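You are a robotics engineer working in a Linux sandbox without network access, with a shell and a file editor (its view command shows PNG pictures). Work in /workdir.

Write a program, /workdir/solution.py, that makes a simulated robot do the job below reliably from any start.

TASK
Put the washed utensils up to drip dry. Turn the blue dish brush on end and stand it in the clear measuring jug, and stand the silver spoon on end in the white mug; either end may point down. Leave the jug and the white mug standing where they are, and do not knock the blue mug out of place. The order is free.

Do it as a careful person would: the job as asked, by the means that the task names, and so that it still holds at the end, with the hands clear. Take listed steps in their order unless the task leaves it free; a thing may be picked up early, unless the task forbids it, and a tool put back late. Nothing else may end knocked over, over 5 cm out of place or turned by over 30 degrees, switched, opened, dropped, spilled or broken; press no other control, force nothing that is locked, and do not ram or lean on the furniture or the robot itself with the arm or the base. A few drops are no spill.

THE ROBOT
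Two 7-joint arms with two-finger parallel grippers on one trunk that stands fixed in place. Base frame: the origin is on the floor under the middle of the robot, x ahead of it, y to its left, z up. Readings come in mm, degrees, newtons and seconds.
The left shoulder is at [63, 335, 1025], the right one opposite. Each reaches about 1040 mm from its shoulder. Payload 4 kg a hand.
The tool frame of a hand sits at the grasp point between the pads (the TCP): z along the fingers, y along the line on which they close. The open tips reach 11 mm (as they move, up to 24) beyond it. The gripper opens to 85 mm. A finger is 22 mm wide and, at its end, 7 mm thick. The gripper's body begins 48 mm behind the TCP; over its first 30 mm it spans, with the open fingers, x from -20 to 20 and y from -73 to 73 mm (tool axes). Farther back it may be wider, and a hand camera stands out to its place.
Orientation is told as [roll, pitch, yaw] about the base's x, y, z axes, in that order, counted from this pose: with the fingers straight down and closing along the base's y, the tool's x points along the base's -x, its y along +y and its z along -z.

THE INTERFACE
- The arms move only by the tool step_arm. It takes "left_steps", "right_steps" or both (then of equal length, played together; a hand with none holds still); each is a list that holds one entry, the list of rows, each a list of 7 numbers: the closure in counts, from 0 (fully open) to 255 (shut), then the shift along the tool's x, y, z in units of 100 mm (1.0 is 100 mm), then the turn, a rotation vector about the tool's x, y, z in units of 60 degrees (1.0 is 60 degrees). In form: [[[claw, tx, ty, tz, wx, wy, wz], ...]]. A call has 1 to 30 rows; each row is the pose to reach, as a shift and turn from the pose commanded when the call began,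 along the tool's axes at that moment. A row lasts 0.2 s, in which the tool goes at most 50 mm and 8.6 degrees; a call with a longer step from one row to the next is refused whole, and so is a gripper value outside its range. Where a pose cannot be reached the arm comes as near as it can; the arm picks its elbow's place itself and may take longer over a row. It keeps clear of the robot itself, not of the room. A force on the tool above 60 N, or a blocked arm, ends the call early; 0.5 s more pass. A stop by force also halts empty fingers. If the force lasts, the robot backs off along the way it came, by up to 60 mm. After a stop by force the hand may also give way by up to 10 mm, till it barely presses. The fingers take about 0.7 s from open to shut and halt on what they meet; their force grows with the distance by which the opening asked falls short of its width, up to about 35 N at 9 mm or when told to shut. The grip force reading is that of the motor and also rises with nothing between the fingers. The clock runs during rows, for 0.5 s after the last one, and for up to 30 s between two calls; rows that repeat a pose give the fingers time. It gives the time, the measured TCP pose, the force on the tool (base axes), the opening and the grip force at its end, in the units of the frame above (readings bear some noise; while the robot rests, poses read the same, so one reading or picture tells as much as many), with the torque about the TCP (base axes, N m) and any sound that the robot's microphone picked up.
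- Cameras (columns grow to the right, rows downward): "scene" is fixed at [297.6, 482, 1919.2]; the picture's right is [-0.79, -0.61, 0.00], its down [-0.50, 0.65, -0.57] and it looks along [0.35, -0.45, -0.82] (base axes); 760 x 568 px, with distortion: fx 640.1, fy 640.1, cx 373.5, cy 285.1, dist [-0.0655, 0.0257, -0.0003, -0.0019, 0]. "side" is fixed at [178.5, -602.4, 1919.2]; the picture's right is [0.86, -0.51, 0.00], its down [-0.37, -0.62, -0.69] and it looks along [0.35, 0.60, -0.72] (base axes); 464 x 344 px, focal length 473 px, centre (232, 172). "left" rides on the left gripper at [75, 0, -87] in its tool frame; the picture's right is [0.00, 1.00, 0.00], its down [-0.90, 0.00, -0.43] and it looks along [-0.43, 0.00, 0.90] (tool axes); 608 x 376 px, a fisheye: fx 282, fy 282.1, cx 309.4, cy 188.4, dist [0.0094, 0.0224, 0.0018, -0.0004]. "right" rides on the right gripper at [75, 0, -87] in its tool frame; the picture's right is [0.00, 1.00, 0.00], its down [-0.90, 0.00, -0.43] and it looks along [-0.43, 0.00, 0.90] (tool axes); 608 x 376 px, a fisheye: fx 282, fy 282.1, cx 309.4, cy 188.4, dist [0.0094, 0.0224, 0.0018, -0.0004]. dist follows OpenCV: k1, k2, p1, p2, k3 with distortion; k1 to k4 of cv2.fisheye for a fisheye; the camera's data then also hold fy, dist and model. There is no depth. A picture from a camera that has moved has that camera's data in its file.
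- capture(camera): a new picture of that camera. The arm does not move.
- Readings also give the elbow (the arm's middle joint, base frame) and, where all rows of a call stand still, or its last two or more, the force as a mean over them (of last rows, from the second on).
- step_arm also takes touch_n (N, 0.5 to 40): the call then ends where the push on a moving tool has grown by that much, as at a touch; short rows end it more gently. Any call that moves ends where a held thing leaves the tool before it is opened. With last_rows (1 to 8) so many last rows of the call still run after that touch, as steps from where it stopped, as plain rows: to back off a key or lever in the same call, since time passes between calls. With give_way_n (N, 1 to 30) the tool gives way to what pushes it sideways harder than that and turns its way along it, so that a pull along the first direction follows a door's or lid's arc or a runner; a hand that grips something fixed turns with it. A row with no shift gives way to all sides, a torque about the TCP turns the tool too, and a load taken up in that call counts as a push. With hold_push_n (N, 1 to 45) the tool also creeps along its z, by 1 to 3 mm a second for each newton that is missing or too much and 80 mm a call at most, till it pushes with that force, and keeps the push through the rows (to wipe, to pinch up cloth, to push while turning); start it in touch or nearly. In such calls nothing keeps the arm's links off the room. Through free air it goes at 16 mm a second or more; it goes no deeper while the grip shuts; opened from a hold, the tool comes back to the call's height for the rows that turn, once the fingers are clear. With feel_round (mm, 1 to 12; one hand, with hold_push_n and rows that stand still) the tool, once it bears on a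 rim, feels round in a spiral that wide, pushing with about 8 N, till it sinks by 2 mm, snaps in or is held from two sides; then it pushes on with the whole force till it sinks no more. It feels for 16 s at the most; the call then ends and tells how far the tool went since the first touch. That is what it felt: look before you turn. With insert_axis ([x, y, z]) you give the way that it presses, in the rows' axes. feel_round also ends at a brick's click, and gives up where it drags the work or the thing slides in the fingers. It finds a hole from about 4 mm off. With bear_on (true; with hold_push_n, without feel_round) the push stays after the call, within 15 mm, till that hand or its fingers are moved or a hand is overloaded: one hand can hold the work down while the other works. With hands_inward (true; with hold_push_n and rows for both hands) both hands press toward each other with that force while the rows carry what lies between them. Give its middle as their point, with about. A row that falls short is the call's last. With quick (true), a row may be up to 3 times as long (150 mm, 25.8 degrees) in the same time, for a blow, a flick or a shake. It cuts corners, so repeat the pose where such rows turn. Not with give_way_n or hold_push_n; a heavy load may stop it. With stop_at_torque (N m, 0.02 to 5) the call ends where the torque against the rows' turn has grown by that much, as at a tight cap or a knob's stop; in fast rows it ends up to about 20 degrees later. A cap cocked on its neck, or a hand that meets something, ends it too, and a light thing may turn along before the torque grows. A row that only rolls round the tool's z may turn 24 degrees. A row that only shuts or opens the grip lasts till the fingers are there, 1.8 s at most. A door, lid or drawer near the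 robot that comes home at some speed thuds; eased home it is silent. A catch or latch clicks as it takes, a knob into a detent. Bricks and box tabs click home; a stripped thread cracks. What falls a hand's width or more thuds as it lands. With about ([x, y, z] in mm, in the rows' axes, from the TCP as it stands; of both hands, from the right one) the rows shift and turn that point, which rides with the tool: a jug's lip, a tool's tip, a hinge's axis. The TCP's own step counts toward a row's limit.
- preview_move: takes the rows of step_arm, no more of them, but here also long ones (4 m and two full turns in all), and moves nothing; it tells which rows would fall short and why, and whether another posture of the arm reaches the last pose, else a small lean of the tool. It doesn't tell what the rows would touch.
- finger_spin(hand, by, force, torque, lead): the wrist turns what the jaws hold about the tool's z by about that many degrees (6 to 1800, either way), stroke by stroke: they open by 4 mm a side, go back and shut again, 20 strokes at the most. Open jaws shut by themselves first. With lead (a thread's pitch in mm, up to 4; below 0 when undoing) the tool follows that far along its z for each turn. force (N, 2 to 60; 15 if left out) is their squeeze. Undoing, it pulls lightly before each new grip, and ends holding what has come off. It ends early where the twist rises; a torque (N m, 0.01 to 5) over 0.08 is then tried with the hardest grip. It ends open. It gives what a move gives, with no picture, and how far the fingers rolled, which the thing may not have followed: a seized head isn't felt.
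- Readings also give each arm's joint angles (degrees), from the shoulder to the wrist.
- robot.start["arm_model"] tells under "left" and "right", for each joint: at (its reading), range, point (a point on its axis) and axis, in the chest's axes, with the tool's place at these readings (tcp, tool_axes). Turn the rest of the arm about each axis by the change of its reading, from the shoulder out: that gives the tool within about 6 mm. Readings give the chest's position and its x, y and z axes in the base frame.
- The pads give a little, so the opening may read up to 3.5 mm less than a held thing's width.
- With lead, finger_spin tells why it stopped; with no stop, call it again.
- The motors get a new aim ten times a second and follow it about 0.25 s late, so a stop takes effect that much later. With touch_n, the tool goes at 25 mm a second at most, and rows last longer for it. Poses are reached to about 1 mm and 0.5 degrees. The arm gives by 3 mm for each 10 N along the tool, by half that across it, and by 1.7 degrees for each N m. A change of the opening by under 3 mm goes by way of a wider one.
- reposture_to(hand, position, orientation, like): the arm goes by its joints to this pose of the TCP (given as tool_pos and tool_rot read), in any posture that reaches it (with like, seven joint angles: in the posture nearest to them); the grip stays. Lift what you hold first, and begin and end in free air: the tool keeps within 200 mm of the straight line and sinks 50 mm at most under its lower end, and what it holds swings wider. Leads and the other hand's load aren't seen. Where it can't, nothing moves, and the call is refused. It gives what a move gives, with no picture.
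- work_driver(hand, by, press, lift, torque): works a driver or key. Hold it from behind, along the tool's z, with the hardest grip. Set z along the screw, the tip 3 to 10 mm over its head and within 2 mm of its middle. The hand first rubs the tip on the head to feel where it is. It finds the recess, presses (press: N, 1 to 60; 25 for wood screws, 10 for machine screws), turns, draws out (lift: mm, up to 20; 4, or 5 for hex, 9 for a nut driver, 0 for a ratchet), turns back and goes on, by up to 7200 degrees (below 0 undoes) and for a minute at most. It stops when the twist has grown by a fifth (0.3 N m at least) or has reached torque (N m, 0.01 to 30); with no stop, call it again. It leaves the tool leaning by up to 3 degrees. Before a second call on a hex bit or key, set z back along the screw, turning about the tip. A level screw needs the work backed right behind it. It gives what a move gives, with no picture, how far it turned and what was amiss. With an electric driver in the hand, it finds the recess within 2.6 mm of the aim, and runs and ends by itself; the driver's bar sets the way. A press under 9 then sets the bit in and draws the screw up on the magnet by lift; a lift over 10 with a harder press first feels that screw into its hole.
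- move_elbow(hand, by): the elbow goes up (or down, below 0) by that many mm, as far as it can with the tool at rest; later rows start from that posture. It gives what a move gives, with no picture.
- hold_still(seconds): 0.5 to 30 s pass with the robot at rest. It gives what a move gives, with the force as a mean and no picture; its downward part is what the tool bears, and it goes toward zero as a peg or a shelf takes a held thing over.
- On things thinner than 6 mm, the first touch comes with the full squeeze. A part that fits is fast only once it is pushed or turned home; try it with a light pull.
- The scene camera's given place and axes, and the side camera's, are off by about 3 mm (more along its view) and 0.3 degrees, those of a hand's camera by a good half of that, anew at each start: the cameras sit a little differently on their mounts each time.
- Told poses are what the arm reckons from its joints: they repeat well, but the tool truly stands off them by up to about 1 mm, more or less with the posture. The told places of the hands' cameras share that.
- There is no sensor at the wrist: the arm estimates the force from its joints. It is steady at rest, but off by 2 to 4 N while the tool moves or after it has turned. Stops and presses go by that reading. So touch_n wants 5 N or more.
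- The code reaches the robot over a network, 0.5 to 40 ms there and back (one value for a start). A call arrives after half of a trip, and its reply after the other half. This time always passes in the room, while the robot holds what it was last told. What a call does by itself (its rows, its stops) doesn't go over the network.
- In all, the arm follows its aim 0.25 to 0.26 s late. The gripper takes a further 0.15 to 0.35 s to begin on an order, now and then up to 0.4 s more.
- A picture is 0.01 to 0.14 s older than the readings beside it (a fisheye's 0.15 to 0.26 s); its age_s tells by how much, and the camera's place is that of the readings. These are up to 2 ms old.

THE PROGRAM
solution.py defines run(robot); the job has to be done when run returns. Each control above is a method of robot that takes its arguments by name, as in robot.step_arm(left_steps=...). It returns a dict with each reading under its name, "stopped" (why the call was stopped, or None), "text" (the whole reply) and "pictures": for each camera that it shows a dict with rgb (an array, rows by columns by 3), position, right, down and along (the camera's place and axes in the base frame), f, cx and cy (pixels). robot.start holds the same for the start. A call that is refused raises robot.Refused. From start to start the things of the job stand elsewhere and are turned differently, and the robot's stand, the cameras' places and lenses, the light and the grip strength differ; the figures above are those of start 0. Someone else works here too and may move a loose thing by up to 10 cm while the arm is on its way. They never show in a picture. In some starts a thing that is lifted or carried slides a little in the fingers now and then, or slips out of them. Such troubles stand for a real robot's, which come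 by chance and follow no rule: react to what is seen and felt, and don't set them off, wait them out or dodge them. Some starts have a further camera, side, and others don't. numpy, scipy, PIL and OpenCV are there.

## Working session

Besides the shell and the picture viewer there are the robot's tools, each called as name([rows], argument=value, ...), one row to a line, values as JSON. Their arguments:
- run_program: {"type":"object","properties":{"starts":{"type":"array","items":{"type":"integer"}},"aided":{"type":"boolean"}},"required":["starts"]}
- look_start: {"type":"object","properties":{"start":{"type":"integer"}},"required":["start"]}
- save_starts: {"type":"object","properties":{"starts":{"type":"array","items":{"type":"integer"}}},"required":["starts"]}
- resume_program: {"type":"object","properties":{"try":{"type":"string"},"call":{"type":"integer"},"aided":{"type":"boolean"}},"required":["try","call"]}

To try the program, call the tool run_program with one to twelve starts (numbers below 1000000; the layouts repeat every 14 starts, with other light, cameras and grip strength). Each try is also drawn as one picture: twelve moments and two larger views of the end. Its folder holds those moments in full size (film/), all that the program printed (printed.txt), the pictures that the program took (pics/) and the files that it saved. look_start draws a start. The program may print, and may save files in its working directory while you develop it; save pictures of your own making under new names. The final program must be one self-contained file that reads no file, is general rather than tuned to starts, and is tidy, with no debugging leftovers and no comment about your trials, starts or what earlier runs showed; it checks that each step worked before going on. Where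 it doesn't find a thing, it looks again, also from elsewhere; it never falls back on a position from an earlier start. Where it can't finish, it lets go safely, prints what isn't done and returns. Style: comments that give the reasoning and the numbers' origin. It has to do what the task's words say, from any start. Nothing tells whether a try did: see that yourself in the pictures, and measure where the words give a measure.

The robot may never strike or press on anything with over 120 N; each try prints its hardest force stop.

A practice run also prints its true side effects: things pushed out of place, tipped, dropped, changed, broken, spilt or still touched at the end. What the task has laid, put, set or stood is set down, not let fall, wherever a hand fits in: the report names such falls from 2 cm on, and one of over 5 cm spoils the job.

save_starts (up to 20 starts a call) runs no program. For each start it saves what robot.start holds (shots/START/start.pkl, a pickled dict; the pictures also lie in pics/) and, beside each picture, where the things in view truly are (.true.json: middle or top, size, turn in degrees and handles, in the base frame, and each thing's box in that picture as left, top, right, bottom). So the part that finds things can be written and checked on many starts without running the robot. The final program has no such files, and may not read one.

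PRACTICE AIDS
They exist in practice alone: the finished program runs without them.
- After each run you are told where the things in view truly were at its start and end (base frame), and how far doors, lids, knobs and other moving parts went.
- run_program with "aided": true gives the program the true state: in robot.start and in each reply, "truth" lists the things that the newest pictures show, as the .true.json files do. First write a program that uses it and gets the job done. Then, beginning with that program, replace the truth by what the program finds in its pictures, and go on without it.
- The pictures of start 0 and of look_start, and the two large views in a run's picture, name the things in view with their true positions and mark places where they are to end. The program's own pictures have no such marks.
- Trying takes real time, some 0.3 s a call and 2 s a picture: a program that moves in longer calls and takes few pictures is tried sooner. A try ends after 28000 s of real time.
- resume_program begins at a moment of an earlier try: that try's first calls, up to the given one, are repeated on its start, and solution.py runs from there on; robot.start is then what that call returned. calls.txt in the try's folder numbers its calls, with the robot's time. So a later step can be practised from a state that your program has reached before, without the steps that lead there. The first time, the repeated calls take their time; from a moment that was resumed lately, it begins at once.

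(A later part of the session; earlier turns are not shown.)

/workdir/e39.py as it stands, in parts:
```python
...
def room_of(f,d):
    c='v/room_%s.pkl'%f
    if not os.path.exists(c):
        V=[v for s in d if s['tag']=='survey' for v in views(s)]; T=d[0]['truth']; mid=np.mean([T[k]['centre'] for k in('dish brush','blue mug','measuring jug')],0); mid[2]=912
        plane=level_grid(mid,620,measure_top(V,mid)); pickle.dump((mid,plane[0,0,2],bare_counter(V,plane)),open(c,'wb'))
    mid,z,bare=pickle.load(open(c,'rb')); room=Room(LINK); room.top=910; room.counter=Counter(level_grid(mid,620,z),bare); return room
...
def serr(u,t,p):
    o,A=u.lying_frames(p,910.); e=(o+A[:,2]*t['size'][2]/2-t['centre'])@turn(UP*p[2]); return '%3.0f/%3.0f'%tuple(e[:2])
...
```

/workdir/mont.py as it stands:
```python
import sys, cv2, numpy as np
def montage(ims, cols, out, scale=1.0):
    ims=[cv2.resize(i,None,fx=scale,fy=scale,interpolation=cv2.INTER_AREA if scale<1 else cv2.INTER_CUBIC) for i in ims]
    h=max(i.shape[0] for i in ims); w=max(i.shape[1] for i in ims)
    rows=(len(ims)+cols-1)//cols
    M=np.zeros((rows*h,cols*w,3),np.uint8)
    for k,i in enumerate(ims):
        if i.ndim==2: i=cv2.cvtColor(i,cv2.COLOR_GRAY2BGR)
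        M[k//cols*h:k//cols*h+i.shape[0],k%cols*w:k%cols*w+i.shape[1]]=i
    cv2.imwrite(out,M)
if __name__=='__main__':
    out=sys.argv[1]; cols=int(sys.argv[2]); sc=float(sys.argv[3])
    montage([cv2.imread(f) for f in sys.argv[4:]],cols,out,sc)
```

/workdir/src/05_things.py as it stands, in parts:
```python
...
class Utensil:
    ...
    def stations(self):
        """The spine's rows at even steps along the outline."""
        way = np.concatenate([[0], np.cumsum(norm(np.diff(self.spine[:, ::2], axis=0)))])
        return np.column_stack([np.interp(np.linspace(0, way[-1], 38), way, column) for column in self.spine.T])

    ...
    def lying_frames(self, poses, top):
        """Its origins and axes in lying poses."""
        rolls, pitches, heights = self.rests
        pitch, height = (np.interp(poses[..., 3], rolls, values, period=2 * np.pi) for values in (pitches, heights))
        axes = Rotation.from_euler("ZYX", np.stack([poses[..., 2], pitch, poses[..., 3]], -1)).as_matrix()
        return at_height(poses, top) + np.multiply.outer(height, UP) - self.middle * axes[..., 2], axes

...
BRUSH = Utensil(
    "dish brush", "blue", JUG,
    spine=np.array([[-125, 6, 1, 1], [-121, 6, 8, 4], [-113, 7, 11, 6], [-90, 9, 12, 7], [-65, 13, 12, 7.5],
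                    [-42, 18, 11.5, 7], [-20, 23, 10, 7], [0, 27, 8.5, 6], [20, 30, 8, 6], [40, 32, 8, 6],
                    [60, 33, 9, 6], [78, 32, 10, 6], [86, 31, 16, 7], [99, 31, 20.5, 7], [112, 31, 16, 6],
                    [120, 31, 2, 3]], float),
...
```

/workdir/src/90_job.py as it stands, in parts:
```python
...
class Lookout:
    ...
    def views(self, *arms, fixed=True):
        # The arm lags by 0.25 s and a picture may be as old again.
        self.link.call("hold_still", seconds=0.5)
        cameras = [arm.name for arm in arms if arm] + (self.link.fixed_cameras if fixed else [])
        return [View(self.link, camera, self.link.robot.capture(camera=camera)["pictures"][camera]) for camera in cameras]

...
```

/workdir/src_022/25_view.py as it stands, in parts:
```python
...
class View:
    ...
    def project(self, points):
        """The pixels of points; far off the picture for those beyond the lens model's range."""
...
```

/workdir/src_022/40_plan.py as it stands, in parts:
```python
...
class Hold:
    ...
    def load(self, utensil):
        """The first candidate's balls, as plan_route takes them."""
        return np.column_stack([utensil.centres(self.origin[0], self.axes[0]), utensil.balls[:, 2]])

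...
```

View /workdir/runs/025_start79/film.png

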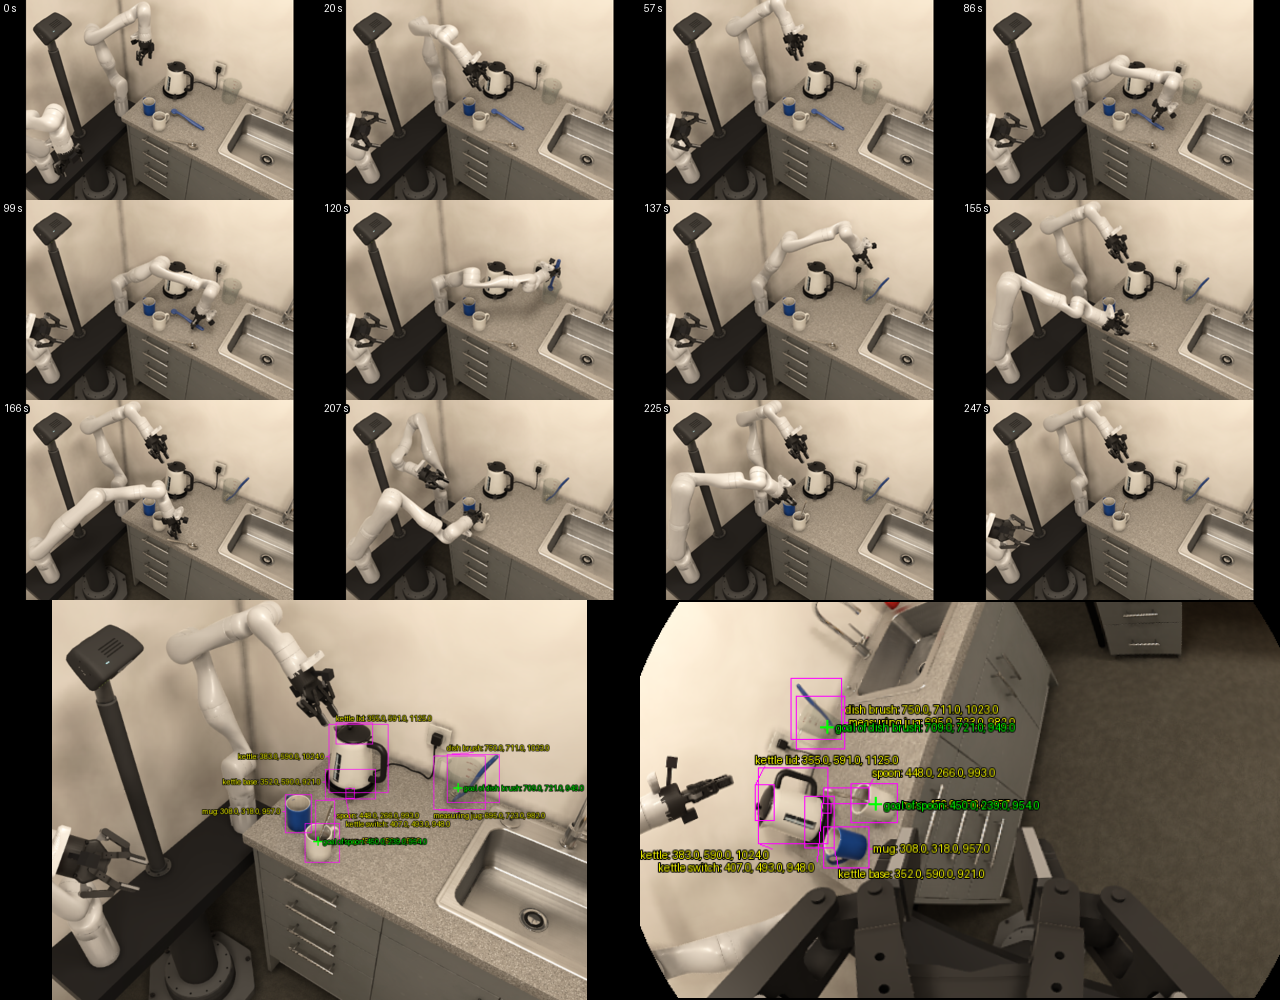

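```bash
cd /workdir && cp -r src src_025 && cat src/25_view.py src/26_find.py src/27_counter.py
```

```text
# ---------------------------------------------------------------- pictures

def blur(image, sigma):
    return cv2.GaussianBlur(image, (0, 0), sigma)


def look_up(image, pixels):
    """An image's values at pixels; 0 off the picture."""
    count = pixels.size // 2
    table = np.resize(pixels, (count // 1024 + 1, 1024, 2))     # OpenCV takes at most 32766 rows or columns
    values = cv2.remap(image, table, None, cv2.INTER_LINEAR).reshape((-1,) + image.shape[2:])
    return values[:count].reshape(pixels.shape[:-1] + image.shape[2:])


class View:
    """A picture, its lens, and the part of it that the robot doesn't hide."""

    def __init__(self, link, camera, picture):
        self.camera = camera
        self.eye = np.array(picture["position"], float)
        self.axes = np.array([picture["right"], picture["down"], picture["along"]], float)
        self.focal = np.array([picture["f"], picture.get("fy", picture["f"])])
        self.centre = np.array([picture["cx"], picture["cy"]])
        self.fisheye = picture.get("model") == "fisheye"
        self.dist = np.array(picture.get("dist", np.zeros(5)), float)
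        # Logarithms turn light and colour cast into offsets, which differences cancel; 8 tames the grain in black.
        self.log = np.log(np.asarray(picture["rgb"], np.float32) + 8)
        self.grey = self.log.mean(-1)
        self.soft = blur(self.grey, 2.5)
        self.clear = np.ones(self.grey.shape, np.float32)
        if self.fisheye:
            rows, columns = np.indices(self.grey.shape)
            self.clear[np.hypot(columns - self.centre[0], rows - self.centre[1]) > 1.1 * self.focal[0]] = 0
        for arm in link.arms:
            self._hide(arm)

    def _hide(self, arm):
        place, rot = arm.pose
        reach = np.interp(arm.opening, [18, 52, FULL_OPENING], [TIP_REACH, 20.5, 11.5])
        pad = arm.opening / 2
        for side in (1, -1):
            for box in ((-12, 12), (pad, pad + 10), (-28, reach + 1)), ((-21, 21), (pad + 1, 75), (-78, reach - 38)):
                self._cover(place + np.array(np.meshgrid(*box)).reshape(3, -1).T * [1, side, 1] @ rot.T)
        if arm.name == self.camera:
            self._cover(place + np.array(np.meshgrid((0, 38), (-45, 45), (-78, -69))).reshape(3, -1).T @ rot.T)
            return
        for centre, radius in zip(arm.balls(arm.joints)[FINGER_BALLS:], BALL_RADII[FINGER_BALLS:]):
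            self._cover(centre + (radius + 6) * unit(np.cross(RING @ self.axes, centre - self.eye)))

    def without(self, solids):
        """This view with blue things hidden, and these convex sets of points."""
        view = copy(self)
        view.blue, view.edges, view.glint = self.blue, self.edges, self.glint
        view.clear = self.clear * (blur(self.blue, 3) < 0.05)
        for points in solids:
            view._cover(points)
        return view

    def _cover(self, points):
        pixels = self.project(points)
        pixels = pixels[pixels[:, 0] > -1000]
        if len(pixels) > 2:
            cv2.fillConvexPoly(self.clear, cv2.convexHull(pixels.round().astype(np.int32)), 0)

    @cached_property
    def colour(self):
        """The picture with its cast taken out; most of a kitchen is grey."""
        colour = self.log - self.grey[..., None]
        return colour - np.median(colour[(self.clear > 0) & (self.grey >= np.median(self.grey))], 0)

    @cached_property
    def blue(self):
        """0 to 1; blue plastic and glaze reflect at least 1.5 times as much blue as red."""
        return np.clip((blur(self.colour[..., 2] - self.colour[..., 0], 0.7) - 0.12) / 0.3, 0, 1) * self.clear

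    @cached_property
    def tint(self):
        """About 1 through the jug, whose plastic lets 2 % more green pass than red and blue.

        The weights cancel a change from warm to cool light. Black is too grainy to tell, and blue would count too.
        """
        tint = blur(self.colour @ np.float32([-0.7, 1, -0.3]), 1.2) / 0.022
        telling = (blur(self.grey, 1.2) > np.log(60)) & (blur(self.blue, 2) < 0.04)
        return np.clip(tint, -0.4, 1.3) * telling * self.clear

    @cached_property
    def edges(self):
        """How well the picture runs along one direction at each pixel, as a vector at twice its angle.

        It is blind to which side is the brighter, as chrome needs, and speckle runs every way and averages out.
        """
        down, right = np.gradient(blur(self.grey, 0.6))
        tensor = blur(np.stack([down * down - right * right, -2 * down * right, down * down + right * right], -1), 1.3)
        grain = np.median(tensor[..., 2][self.clear > 0])
        return tensor[..., :2] / (tensor[..., 2:] + grain) * self.clear[..., None]

    @cached_property
    def unlined(self):
        """1 where no edge runs."""
        return self.clear * (norm(blur(self.edges, 2.5)) < 0.4)

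    @cached_property
    def glint(self):
        """Contrast of a few pixels' size that runs in more than one direction, as in a spoon's bowl."""
        down, right = np.gradient(blur(self.grey, 1.2))
        a, b, c = (blur(product, 2.5) for product in (down * down, down * right, right * right))
        least = (a + c) / 2 - np.hypot((a - c) / 2, b)
        return least / (least + 4 * np.median(least[self.clear > 0])) * self.clear

    def along(self, lines):
        """For each piece of polylines: how well the picture runs along it, from -1 to 1."""
        pixels = self.project(lines)
        right, down = np.moveaxis(np.diff(pixels, axis=-2), -1, 0)
        edges = look_up(self.edges, (pixels[..., 1:, :] + pixels[..., :-1, :]) / 2)
        return (edges[..., 0] * (right * right - down * down) + edges[..., 1] * 2 * right * down) / (right * right + down * down + 1)

    def project(self, points):
        """The pixels of points; far off the picture for those beyond the lens model's range."""
        x, y, z = np.moveaxis(((points - self.eye) @ self.axes.T).astype(np.float32), -1, 0)
        k = self.dist.tolist()
        if self.fisheye:
            radius = np.hypot(x, y) + 1e-6
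            angle = np.arctan2(radius, z)
            square = angle * angle
            gain = angle * (1 + square * (k[0] + square * (k[1] + square * (k[2] + square * k[3])))) / radius
            x, y, outside = x * gain, y * gain, angle > 1.6
        else:
            x, y = x / np.maximum(z, 1), y / np.maximum(z, 1)
            square = x * x + y * y
            gain = 1 + square * (k[0] + square * (k[1] + square * k[4]))
            x, y, outside = (x * gain + 2 * k[2] * x * y + k[3] * (square + 2 * x * x),
                             y * gain + k[2] * (square + 2 * y * y) + 2 * k[3] * x * y, square > 1.5)
        pixels = (np.stack([x, y], -1) * self.focal + self.centre).astype(np.float32)
        pixels[outside] = -2000
        return pixels

    def sample(self, image, points):
        return look_up(image, self.project(points))


# ---------------------------------------------------------------- fitting the things' shapes to pictures

def best_fit(score, seeds, spread, keep=12):
    """Climb from the best seeds by ever finer random steps; gives the best pose and its score."""
    rng = np.random.default_rng(0)
    values = np.concatenate([score(part) for part in np.array_split(seeds, len(seeds) // 2000 + 1)])
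    best = seeds[np.argsort(-values)[:keep]]
    for step in 0.7 ** np.arange(3 + 2 * len(spread)):
        trials = best[:, None] + rng.normal(size=(len(best), 32, len(spread))) * step * np.asarray(spread)
        trials[:, 0] = best
        values = score(trials.reshape(-1, len(spread))).reshape(len(best), -1)
        best, values = trials[np.arange(len(best)), values.argmax(1)], values.max(1)
    return best[values.argmax()], values.max()


def pooled(evidence):
    """One score from each view's (score, share seen). Hidden parts tell nothing, and little seen proves little."""
    scores, seen = np.sum(evidence, 0)
    return scores / (np.maximum(seen, min(0.35 * len(evidence), 1.2)) + 0.15)


def by_part(fit, seen, head):
    """Means over both sides of the handle, and of the head."""
    weights = np.stack([part / part.sum() for part in (~head, head)], -1)
    return (fit * seen).mean(1) @ weights, seen.mean(1) @ weights


def utensil_evidence(utensil, view, origins, axes, lying):
    x, z, half_width, half_thickness = utensil.stations.T
    spine = np.column_stack([x, 0 * x, z])
    # In the utensil's frame: the outline that its oval section shows to the eye, and a margin of two pixels or so.
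    rays = rotate(transposed(axes), view.eye - origins)[:, None] - spine
    across = unit(np.cross([1.0, 0, 0], rays))
    section = np.column_stack([0 * x, half_width, half_thickness])
    flank = section * unit(section * across)
    margin = 1 + 1.5 * norm(rays)[..., None] / view.focal[0]

    def sides(offsets, middle=spine):
        return origins[:, None, None] + np.stack([middle + offsets, middle - offsets], 1) @ transposed(axes)[:, None]

    if utensil.look == "blue":
        ends = np.outer(np.sign(x) * (np.abs(x) > 0.92 * x[-1]), [1, 0, 0])
        inside, outside = sides(0.75 * flank), sides(flank + margin * across, spine + margin * ends)
        seen = view.sample(view.clear, inside) * view.sample(view.clear, outside)
        fit = view.sample(view.blue, inside) - view.sample(view.blue, outside)
        # From below, the bristles hide the head, and their coarse grain stands in for the blue.
        hidden = np.clip(-2 * unit(rays)[:, None, :, 2], 0, 1) * (x > utensil.neck)
        if hidden.any():
            tuft = sides(0.7 * flank, spine * [0.7, 0, 0.35] + [0.3 * utensil.keel[0], 0, 0])
            fit += hidden * (1.5 * view.sample(view.glint, tuft) - view.sample(view.blue, tuft) - 0.45 - fit)
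        return by_part(fit, seen, x > utensil.neck)
    # Chrome mirrors the room, so only its outline tells, and the glints in its bowl.
    bowl = x[:-1] > utensil.neck
    outline, inside = sides(flank), sides(0.5 * flank)
    fit = view.along(outline) + bowl * (view.sample(view.glint, inside)[..., 1:] - 0.35) * (1.0 if lying else 0.3)
    if lying:
        # An edge of the sink or the counter runs on through the bowl, and is brighter on one side.
        beside = view.sample(view.soft, sides(flank + 3 * (margin + 1) * across))[..., 1:]
        fit -= 0.6 * bowl * view.along(sides(0 * flank)[:, :1]) + 0.9 * np.minimum(np.abs(np.diff(beside, axis=1)), 0.5)
    seen = view.sample(view.clear, outline)
    return by_part(fit, np.minimum(seen[..., 1:], seen[..., :-1]), bowl)


def utensil_score(utensil, views, origins, axes, lying=False):
    """The weaker of handle and head counts most, since much in a kitchen looks like one of them."""
    parts = pooled([utensil_evidence(utensil, view, origins, axes, lying) for view in views])
    return (parts.min(-1) + parts.mean(-1)) / 2


def find_lying(utensil, views, room, expected, within):
    """The pose of a utensil that lies on the counter, and its score. expected is where it was last seen, or None."""
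    rng, top, counter = np.random.default_rng(0), room.top, room.counter
    x, z = utensil.spine[utensil.spine[:, 2].argmax(), :2]
    # Where utensils lie close together they hide the counter, and the map has a hole.
    heads = at_height(counter.places(6, -120), top + z)
    if expected is not None:
        heads = heads[norm(heads[:, :2] - expected[:2]) < within + x]
    hints = pooled([(view.sample((view.blue if utensil.look == "blue" else view.glint) * view.clear, heads),
                     view.sample(view.clear, heads)) for view in views])
    likely = heads[np.argsort(-hints + 0.2 * (counter.inland(heads) < 0))[:400], :2]
    index, yaw = grid(np.arange(len(likely)), np.radians(np.arange(0, 360, 5))).T
    seeds = np.column_stack([likely[index.astype(int)] - x * heading(yaw)[:, :2], yaw, 0 * yaw])
    if expected is not None:
        seeds = np.concatenate([seeds, expected + rng.normal(size=(3000, 4)) * [6, 6, 0.05, 0]])

    def favour(poses):
        """A close contest goes to right side up, to where it was, and to as far as it may have been moved."""
        bonus = poses[..., 3] == 0
        if expected is not None:
            bonus = bonus + bell(lying_apart(poses, expected), 25) + bell(norm(poses[..., :2] - expected[:2]), 250)
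        return 0.08 * bonus

    def score(poses):
        frames = utensil.lying_frames(poses, top)
        centres = utensil.centres(*frames)
        amiss = 0.1 * (counter.inland(centres) < -10) + 0.2 * (room.fence_gaps(centres) < 0)
        for vessel, place in room.vessels.items():
            amiss += 0.4 * (norm(centres[..., :2] - place[:2]) < vessel.foot_radius - 5)
        return utensil_score(utensil, views, *frames, lying=True) - amiss.mean(1) + favour(poses)

    first = best_fit(score, seeds, (3, 3, 0.03, 0), keep=24)
    # Rolled over, it still draws that fit onto its handle, though perhaps end for end.
    seeds = first[0] + rng.normal(size=(6000, 4)) * [10, 10, 0.08, 0]
    seeds[::2, 2] += np.pi
    seeds[:, 3] = np.radians(rng.choice(utensil.rolls, len(seeds)))
    pose, value = max(first, best_fit(score, seeds, (3, 3, 0.03, 0)), key=lambda fit: fit[1])
    return pose, value - favour(pose)


def lying_apart(poses, other):
    """How far lying poses differ, a turn counted at 100 mm from the middle."""
    return np.hypot(norm(poses[..., :2] - other[:2]), 100 * norm(heading(poses[..., 2]) - heading(other[2])))


# How far a utensil may go in the fingers: along and across its handle and up the pads; its roll, pitch and yaw.
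HOLD_PLAY = np.array([14, 2.5, 6, 0.3, 0.17, 0.03])


def find_held(utensil, views, origin, axes, grip, closing):
    """The origin and axes of a held utensil, near those that it should have, and its score.

    closing runs from one finger's pad to the other's.
    """
    pivot, along = origin + axes @ utensil.point(grip), axes @ utensil.tangent(grip)
    across = unit(closing - along * (closing @ along))
    jaws = np.column_stack([along, across, np.cross(along, across)])

    def frames(changes):
        turned = jaws @ Rotation.from_euler("xyz", changes[..., 3:]).as_matrix() @ jaws.T
        return pivot + changes[..., :3] @ jaws.T + turned @ (origin - pivot), turned @ axes

    def score(changes):
        # A squeezed handle may also flip onto another of its sides; the opening tells that to 1.5 mm.
        origins, turned = frames(changes)
        surprise = np.minimum((changes / HOLD_PLAY) ** 2, [np.inf, np.inf, np.inf, 6, np.inf, np.inf]).sum(-1)
        surprise += ((utensil.width(grip, unit(closing) @ turned) - norm(closing)) / 1.5) ** 2
        return utensil_score(utensil, views, origins, turned) - 0.012 * surprise

    seeds = np.random.default_rng(0).normal(size=(6000, 6)) * HOLD_PLAY * [1, 0.5, 0.6, 0.5, 1, 0.5]
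    seeds[::2, 3] = np.linspace(-np.pi, np.pi, 3000)
    change, value = best_fit(score, seeds, HOLD_PLAY * [0.3, 0.6, 0.4, 0.5, 0.25, 0.6], keep=20)
    return *frames(change), value


def standing_score(utensil, views, top, axis):
    """How well the views show a utensil head down in its vessel, leaning any way."""
    vessel = utensil.vessel
    x, z, radius = utensil.balls[-1]
    reach = np.array([vessel.foot_radius - 0.6 * radius, vessel.rim_radius])

    def frames(poses):
        """poses: x and y of the lower end and of where it passes the rim, in shares of reach; its roll, times 0.3."""
        foot = at_height(axis[:2] + poses[..., :2] * reach[0], top + vessel.floor + radius)
        ahead = unit(foot - at_height(axis[:2] + poses[..., 2:4] * reach[1], top + vessel.height))
        left = unit(np.cross(heading(poses[..., 4] / 0.3), ahead))
        axes = np.stack([ahead, left, np.cross(ahead, left)], -1)
        return foot - axes @ [x, 0, z], axes

    def score(poses):
        # The mug hides the spoon's bowl, so only the handle counts.
        parts = pooled([utensil_evidence(utensil, view, *frames(poses), False) for view in views])
        return parts[:, 0] - np.maximum(0, norm(poses[:, :4].reshape(-1, 2, 2)) - [1, 1.15]).sum(1)

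    angle, foot, rim, roll = grid(np.radians(np.arange(0, 360, 5)), (-0.9, -0.4, 0.1), (0.7, 0.85, 1.0),
                                  np.radians(np.arange(0, 360, 60))).T
    way = heading(angle)[:, :2]
    return best_fit(score, np.column_stack([way * foot[:, None], way * rim[:, None], 0.3 * (angle + roll)]), [0.08] * 5)[1]


def vessel_solids(vessel, top, place):
    """Convex sets of points that cover a vessel at this x, y and handle direction."""
    foot = at_height(place, top)
    handle = foot + heading(place[2]) * vessel.handle[:, :1] + vessel.handle[:, 1:] * UP
    return [foot + np.concatenate([RING * (vessel.foot_radius + 5), RING * (vessel.rim_radius + 6) + (vessel.height + 3) * UP]),
            (handle[:, None] + 14 * RING).reshape(-1, 3)]


def vessel_evidence(vessel, view, feet):
    """feet are the middles of the vessel's underside."""
    rise = view.eye[2] - feet[:, 2:]
    away = bearing(feet - view.eye)[:, None]
    # Seen from the eye the rim covers a larger circle on the counter; the outline's sides touch it and the foot.
    growth = rise / np.maximum(rise - vessel.height, 1)
    apart = norm((feet - view.eye)[:, :2])[:, None] * (growth - 1)
    side = np.arccos(np.clip((vessel.foot_radius - vessel.rim_radius * growth) / (apart + 1), -1, 1))
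    wall_shows = np.clip(4 * np.sin(side[:, 0]) - 1, 0, 1)

    def points(level, angle, margin=0.0):
        radius = vessel.foot_radius + level * (vessel.rim_radius - vessel.foot_radius) + margin
        return feet[:, None] + heading(away + angle) * np.asarray(radius)[..., None] + np.asarray(level)[..., None] * vessel.height * UP

    def outline(margin, far):
        """From one end of the rim's far part down the side, round the foot and up again; then that far part."""
        down, near = np.linspace(1, 0, 4), np.linspace(1, -1, 7)[1:-1]
        return np.concatenate([points(down, side, margin), points(0.0, np.pi - (np.pi - side) * near, margin),
                               points(down[::-1], -side, margin), points(1.0, side * np.linspace(-1, 1, far + 2)[1:-1], margin)], 1)

    if vessel.look == "clear":
        # Seen from above, most of the outline's points crowd together, so each counts by the length that it stands for.
        rays = unit(outline(0.0, 14) - view.eye)
        lengths = norm(np.roll(rays, 1, 1) - np.roll(rays, -1, 1))
        inside, outside = (np.array([outline(margin, 14), outline(3 * margin, 14)]) for margin in (-4, 4))
        seen = view.sample(view.clear, inside) * view.sample(view.clear, outside) * lengths / lengths.mean(1, keepdims=True)
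        return ((view.sample(view.tint, inside) - view.sample(view.tint, outside)) * seen).mean((0, 2)), seen.mean((0, 2))
    rim, body = points(1.0, np.linspace(0, 2 * np.pi, 21), -1.5), outline(0.0, 0)
    wall = points(np.repeat([0.3, 0.7], 3), np.pi + np.tile([-0.7, 0, 0.7], 2))
    blue = view.sample(view.blue, wall).mean(1) * (0.5 if vessel.look == "blue" else -1)
    return (0.6 * view.along(rim).mean(1) + wall_shows * (0.4 * view.along(body).mean(1) + blue),
            0.6 * view.sample(view.clear, rim).mean(1) + 0.4 * wall_shows * view.sample(view.clear, body).mean(1))


def find_vessel(vessel, views, top, places):
    """The x and y of a vessel's axis, sought from these places, and its score."""
    return best_fit(lambda at: pooled([vessel_evidence(vessel, view, at_height(at, top)) for view in views]), places, (3, 3))


def find_handle(vessel, views, top, axis):
    """The direction in which a vessel's handle points, and its lead over any other direction."""
    angles = np.radians(np.arange(0, 360, 3))
    line = at_height(axis, top) + heading(angles)[:, None] * vessel.handle[:, :1] + vessel.handle[:, 1:] * UP
    evidence = []
    for view in views:
        across = unit(np.cross(np.gradient(line, axis=1), line - view.eye))
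        if vessel.look == "clear":
            fit = view.sample(view.tint, line) - (view.sample(view.tint, line + 14 * across) + view.sample(view.tint, line - 14 * across)) / 2
        else:
            fit = (view.along(line + 5 * across) + view.along(line - 5 * across)) / 2
        evidence.append((fit.mean(1), view.sample(view.clear, line).mean(1)))
    scores = pooled(evidence)
    best = scores.argmax()
    return angles[best], scores[best] - scores[np.cos(angles - angles[best]) < 0.9].max()


# ---------------------------------------------------------------- the counter

USUAL_TOP = 900.0       # a kitchen counter's standard height, until this one's is measured
CELL = 2.0              # the size of the counter's speckles
SLACK = 3               # cells by which two cameras may disagree; each is about 3 mm off at this range


def speckle(view, plane):
    """The fine grain that a view shows on a level grid, scaled to the same strength everywhere."""
    grey = view.sample(view.grey, plane)
    grain = blur(grey, 0.9) - blur(grey, 3)
    return grain / np.sqrt(blur(grain * grain, 4) + 1e-5) * (view.sample(view.unlined, plane) > 0.99)


def level_grid(middle, half_size, z):
    steps = np.arange(-half_size, half_size, CELL)
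    return at_height(grid(steps, steps) + middle[:2], z).reshape(len(steps), len(steps), 3)


def far_pairs(views, plane):
    """The speckles of each two views that are far enough apart to tell heights."""
    grains = [(view.eye, speckle(view, plane)) for view in views]
    return [(a, b) for (eye, a), (other_eye, b) in combinations(grains, 2) if norm(eye - other_eye) > 120]


def measure_top(views, middle):
    """The height at which the views' speckles agree best round this place."""
    heights, inner = USUAL_TOP + np.arange(-70, 71, 2.5), (slice(SLACK, -SLACK),) * 2
    agreement = [sum(cv2.matchTemplate(a, b[inner], cv2.TM_CCORR).max() for a, b in far_pairs(views, level_grid(middle, 220, z)))
                 for z in heights]
    return heights[np.argmax(ndimage.gaussian_filter1d(agreement, 2.0))]


def depth_in(mask):
    return cv2.distanceTransform(np.pad(mask, 1).astype(np.uint8), cv2.DIST_L2, 5)[1:-1, 1:-1] * CELL


def rounded(mask, radius):
    """The part of a mask that discs of this radius can cover."""
    return cv2.distanceTransform((depth_in(mask) < radius).astype(np.uint8), cv2.DIST_L2, 5) <= radius / CELL


def signed_depth(mask):
    return depth_in(mask) - cv2.distanceTransform((~mask).astype(np.uint8), cv2.DIST_L2, 5) * CELL


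def bare_counter(views, plane):
    """Where on a level grid the views show the same speckles."""
    match = np.zeros(plane.shape[:2], np.float32)
    for a, b in far_pairs(views, plane):
        for shift in grid(*[range(-SLACK, SLACK + 1)] * 2):
            match = np.maximum(match, cv2.blur(a * np.roll(b, shift, (0, 1)), (17, 17)))
    # Chance matches come in small patches.
    parts, _ = ndimage.label(rounded(match > 0.5, 12))
    return (parts > 0) & (np.bincount(parts.ravel())[parts] * CELL ** 2 > 3000)


class Counter:
    """Two maps of the worktop without its sink: where it likely is, to seek things, and where it surely is."""

    def __init__(self, plane, bare):
        self.plane, self.bare, self.middle = plane, bare, plane[bare].mean(0)
        corners = cv2.convexHull(np.argwhere(bare)[:, ::-1].astype(np.int32))
        self.hull = cv2.fillConvexPoly(np.zeros(bare.shape, np.uint8), corners, 1) > 0
        # A gap as small as a mug's is likely counter, and one as narrow as a utensil's surely.
        gaps = self.hull & ~bare
        likely = self.hull & ~ndimage.binary_propagation(depth_in(gaps) > 85, mask=rounded(gaps, 65))
        self.likely, self.sure = signed_depth(likely), signed_depth(likely & ~rounded(~bare, 50))

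    def under(self, points):
        """This counter, with the patches that things lying at these points hide from the speckle match."""
        hidden = (norm(self.plane[:, :, None, :2] - points[:, :2]) < 35).any(-1)
        return Counter(self.plane, self.bare | hidden & self.hull)

    def inland(self, points, surely=False):
        """How far points lie inside the counter's edge; below 0 outside."""
        index = np.clip(((points[..., :2] - self.plane[0, 0, :2]) / CELL).astype(int), 0, len(self.plane) - 1)
        return (self.sure if surely else self.likely)[index[..., 0], index[..., 1]]

    def places(self, pitch, inland):
        step = round(pitch / CELL)
        return self.plane[::step, ::step, :2][self.likely[::step, ::step] > inland]


def map_counter(views, middle):
    """The Counter round this place, or None if the views don't show it."""
    plane = level_grid(middle, 620, measure_top(views, middle))
    bare = bare_counter(views, plane)
    return Counter(plane, bare) if bare.any() else None
```

```bash
cd /workdir && cat lib.py t6.py; sed -n 1,40p e39.py; sed -n 1,30p e43.py
```

```text
import pickle,glob,time,sys
from mont import montage
for f in sorted(glob.glob('src/*.py')):
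    if not f.startswith('src/9'): exec(compile(open(f).read(),f,'exec'))
class Rb: start=pickle.load(open('shots/0/start.pkl','rb'))
LINK=Link(Rb)
def runs(pat='runs/01[2-4]_start*/data.pkl',only=None):
    for f in sorted(glob.glob(pat),key=lambda f:int(f.split('start')[1].split('/')[0])):
        n=int(f.split('start')[1].split('/')[0])
        if only is None or n in only: yield n,pickle.load(open(f,'rb'))
def views(s,cams=None):
    LINK.latest=s['latest']; out=[]
    for c,p in s['pics'].items():
        if cams is None or c in cams:
            v=View(LINK,c,p); v.rgb=p['rgb']; out.append(v)
    return out
def g8(a,lo,hi): return np.clip((a-lo)/(hi-lo)*255,0,255).astype(np.uint8)
HANDS=('left','right')
from lib import *
import itertools
VS={v.name:v for v in VESSELS}
def build(d,i):
    V=[v for s in d if s['tag']=='survey' for v in views(s)]; s=d[i]; LINK.latest=s['latest']
    T=d[0]['truth']; mid=np.mean([T[k]['centre'] for k in('dish brush','blue mug','measuring jug')],0); mid[2]=912
    C=map_counter(V,mid); room=Room(LINK); room.top=910
    for n,p in s['vessels'].items(): room.set_vessel(VS[n],p)
    room.set_counter(C); L={u:s['lying'][u.name] for u in (BRUSH,SPOON)}
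    for u in L: room.set_lying(u,L[u]); room.set_counter(room.counter.under(np.array(room.posts[u])))
    return room,L
if __name__=='__main__':
  for f,i,a,grip in (('020_start46',8,0,-53),('020_start46',18,0,-53),('020_start42',52,1,-53)):
    d=pickle.load(open('runs/%s/data.pkl'%f,'rb')); room,L=build(d,i); arm=LINK.arms[a]; u=BRUSH
    room.posts.pop(u); t=d[i]['truth'][u.name]; place,rot=arm.pose
    print(f,i,np.degrees(arm.joints).round(),np.degrees(arm.high).round(),place,rot[:,2].round(2))
    # nominal hold from a lying pose, pitched
    for pitch in (0,6,-6,12,-12):
        g=np.array([grip,1,np.radians(12+pitch),-1,0]); hold=grip_poses(u,L[u]*[1,1,1,0],910,g)[2]
        (q,),(c,)=hover_choices(room,arm,u,hold); print(pitch,c.round(1)[np.isfinite(c)],np.arange(-120,121,10)[np.isfinite(c)])
        if pitch in(0,6,-6):
          for k in (10,12,14):
            places,rots=arm.forward(q[k:k+1])[:2]
            down = places - np.linspace(0, HOVER + 138, 6)[:, None, None] * UP, np.stack([rots] * 6)
            lean = lean_path(u, hold, down[0][-1], rots); back = back_off_path(lean[0][-1], lean[1][-1])
            P,R=(np.concatenate(parts) for parts in zip(down, lean, back)); post,miss=arm.track(q[k:k+1],P,R)
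            print('   ',k*10-120,'miss',norm(arm.forward(post)[0]-P)[:,0].round(),'gap',room.arm_gap(arm,post,(u,),alone=True)[:,0].round(),'strain',arm.strain(post).max().round(2))
from lib import *
from t6 import build
import os
VS={v.name:v for v in VESSELS}
def room_of(f,d):
    c='v/room_%s.pkl'%f
    if not os.path.exists(c):
        V=[v for s in d if s['tag']=='survey' for v in views(s)]; T=d[0]['truth']; mid=np.mean([T[k]['centre'] for k in('dish brush','blue mug','measuring jug')],0); mid[2]=912
        plane=level_grid(mid,620,measure_top(V,mid)); pickle.dump((mid,plane[0,0,2],bare_counter(V,plane)),open(c,'wb'))
    mid,z,bare=pickle.load(open(c,'rb')); room=Room(LINK); room.top=910; room.counter=Counter(level_grid(mid,620,z),bare); return room
def mask(room,V):
    solids=[s for v,q in room.vessels.items() if v.look!='clear' for s in vessel_solids(v,910,q)]; return [v.without(solids) for v in V]
def serr(u,t,p):
    o,A=u.lying_frames(p,910.); e=(o+A[:,2]*t['size'][2]/2-t['centre'])@turn(UP*p[2]); return '%3.0f/%3.0f'%tuple(e[:2])
if __name__=='__main__':
  for f in sorted(glob.glob('runs/02[34]_start*'))[int(sys.argv[1])::2]:
    f=f[5:]; d=pickle.load(open('runs/%s/data.pkl'%f,'rb')); room=room_of(f,d); n={BRUSH:0,SPOON:0}
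    for i,s in enumerate(d):
        if s['tag']!='take': continue
        for nme,p in s['vessels'].items(): room.set_vessel(VS[nme],p)
        V=views(s); place=s['latest'][V[0].camera+'_tool_pos']
        u=min((BRUSH,SPOON),key=lambda u:norm(s['lying'][u.name][:2]-place[:2])+(999 if s['truth'][u.name]['centre'][2]>960 else 0)); t=s['truth'][u.name]; n[u]+=1
        if n[u]>2: continue
        W=mask(room,V) if u is SPOON else V; ex=s['lying'][u.name]; arm=LINK.arms[V[0].camera=='right']
        out='%s %-12s:%-3d side%2d prior %s'%(u.name[0],f,i,np.sign(arm.pose[1][:,0]@heading(ex[2])),serr(u,t,ex))
        for X in (W,W[:1]):
            p,sc=find_lying(u,X,room,ex); out+=' | %.2f %s'%(sc,serr(u,t,p))
        print(out,flush=True)
# survey regression for the utensils, and routes with the patched map
from e39 import *
for f in sorted(glob.glob('runs/02[01234]_start*'))[int(sys.argv[1])::2]:
    f=f[5:]; d=pickle.load(open('runs/%s/data.pkl'%f,'rb'))
    S=[s for s in d if s['tag']=='survey']
    if len(S)==len(d): continue
    room=room_of(f,d); V=[v for s in S for v in views(s)]; s=d[len(S)]
    for nme,p in s['vessels'].items(): room.set_vessel(VS[nme],p)
    room.set_counter(room.counter); out=f
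    for u in (BRUSH,SPOON):
        p,sc=find_lying(u,V if u is BRUSH else mask(room,V),room,None,np.inf); room.set_lying(u,p); P=np.array(room.posts[u]); b=room.counter.inland(P,True).mean()
        room.set_counter(room.counter.under(P)); out+=' | %.2f %s in %3.0f>%3.0f'%(sc,serr(u,S[-1]['truth'][u.name],p),b,room.counter.inland(P,True).mean())
    print(out,flush=True)
```

```bash
cd /workdir && cat > e44.py <<'EOF'
from e39 import *
ims=[]
for f,idx in (('025_start79',(7,8)),('025_start46',(10,11))):
    d=pickle.load(open('runs/%s/data.pkl'%f,'rb')); room=room_of(f,d)
    for i in idx:
        s=d[i]; V=views(s); t=s['truth']['dish brush']; p=d[i+1]['lying']['dish brush']
        print(f,i,s['tag'],t['centre'],t['yaw'],t['size'],t.get('handles'),p.round(2),serr(BRUSH,t,p),[v.camera for v in V])
        o,A=BRUSH.lying_frames(p,910.); x,z,hw,ht=BRUSH.stations.T
        for v in V:
            im=np.ascontiguousarray(v.rgb.copy()); c=v.project(o[None])[0]
            if not(0<c[0]<im.shape[1] and 0<c[1]<im.shape[0]): continue
            im=(im*(0.6+0.4*v.clear[...,None])).astype(np.uint8)
            for sg in(1,-1):
                for q in v.project(o+np.column_stack([x,sg*hw,z])@A.T): cv2.circle(im,tuple(int(a) for a in q),0,(255,0,0),-1)
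            w=140 if v.fisheye else 80
            im=cv2.getRectSubPix(im,(2*w,2*w),(float(c[0]),float(c[1]))); im=cv2.resize(im,(330,330)); cv2.putText(im,'%s %d %s'%(f[-2:],i,v.camera),(5,20),0,.6,(255,255,0)); ims.append(im[...,::-1])
montage(ims,5,'v/a.png')
EOF
python3 e44.py; cat mont.py
```

```text
025_start79 7 locate [567.0, 377.0, 930.0] 177.0 [250.0, 50.0, 39.0] [[632.0, 374.0, 923.0]] [580.21 366.35   3.08   0.  ] -14/ 10 ['left', 'right', 'scene', 'side']
025_start79 8 take [567.0, 377.0, 930.0] 177.0 [250.0, 50.0, 39.0] [[632.0, 374.0, 923.0]] [578.85 365.06   3.1    0.  ] -12/ 11 ['left', 'scene', 'side']
025_start46 10 locate [759.0, -117.0, 930.0] -49.0 [250.0, 50.0, 39.0] [[715.0, -69.0, 923.0]] [ 754.89 -113.69    5.44    0.  ]  -5/ -1 ['left', 'right', 'scene', 'side']
025_start46 11 take [759.0, -117.0, 930.0] -49.0 [250.0, 50.0, 39.0] [[715.0, -69.0, 923.0]] [ 750.66 -108.69    5.44    0.  ] -12/ -1 ['right', 'scene', 'side']
import sys, cv2, numpy as np
def montage(ims, cols, out, scale=1.0):
    ims=[cv2.resize(i,None,fx=scale,fy=scale,interpolation=cv2.INTER_AREA if scale<1 else cv2.INTER_CUBIC) for i in ims]
    h=max(i.shape[0] for i in ims); w=max(i.shape[1] for i in ims)
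    rows=(len(ims)+cols-1)//cols
    M=np.zeros((rows*h,cols*w,3),np.uint8)
    for k,i in enumerate(ims):
        if i.ndim==2: i=cv2.cvtColor(i,cv2.COLOR_GRAY2BGR)
        M[k//cols*h:k//cols*h+i.shape[0],k%cols*w:k%cols*w+i.shape[1]]=i
    cv2.imwrite(out,M)
if __name__=='__main__':
    out=sys.argv[1]; cols=int(sys.argv[2]); sc=float(sys.argv[3])
    montage([cv2.imread(f) for f in sys.argv[4:]],cols,out,sc)
```

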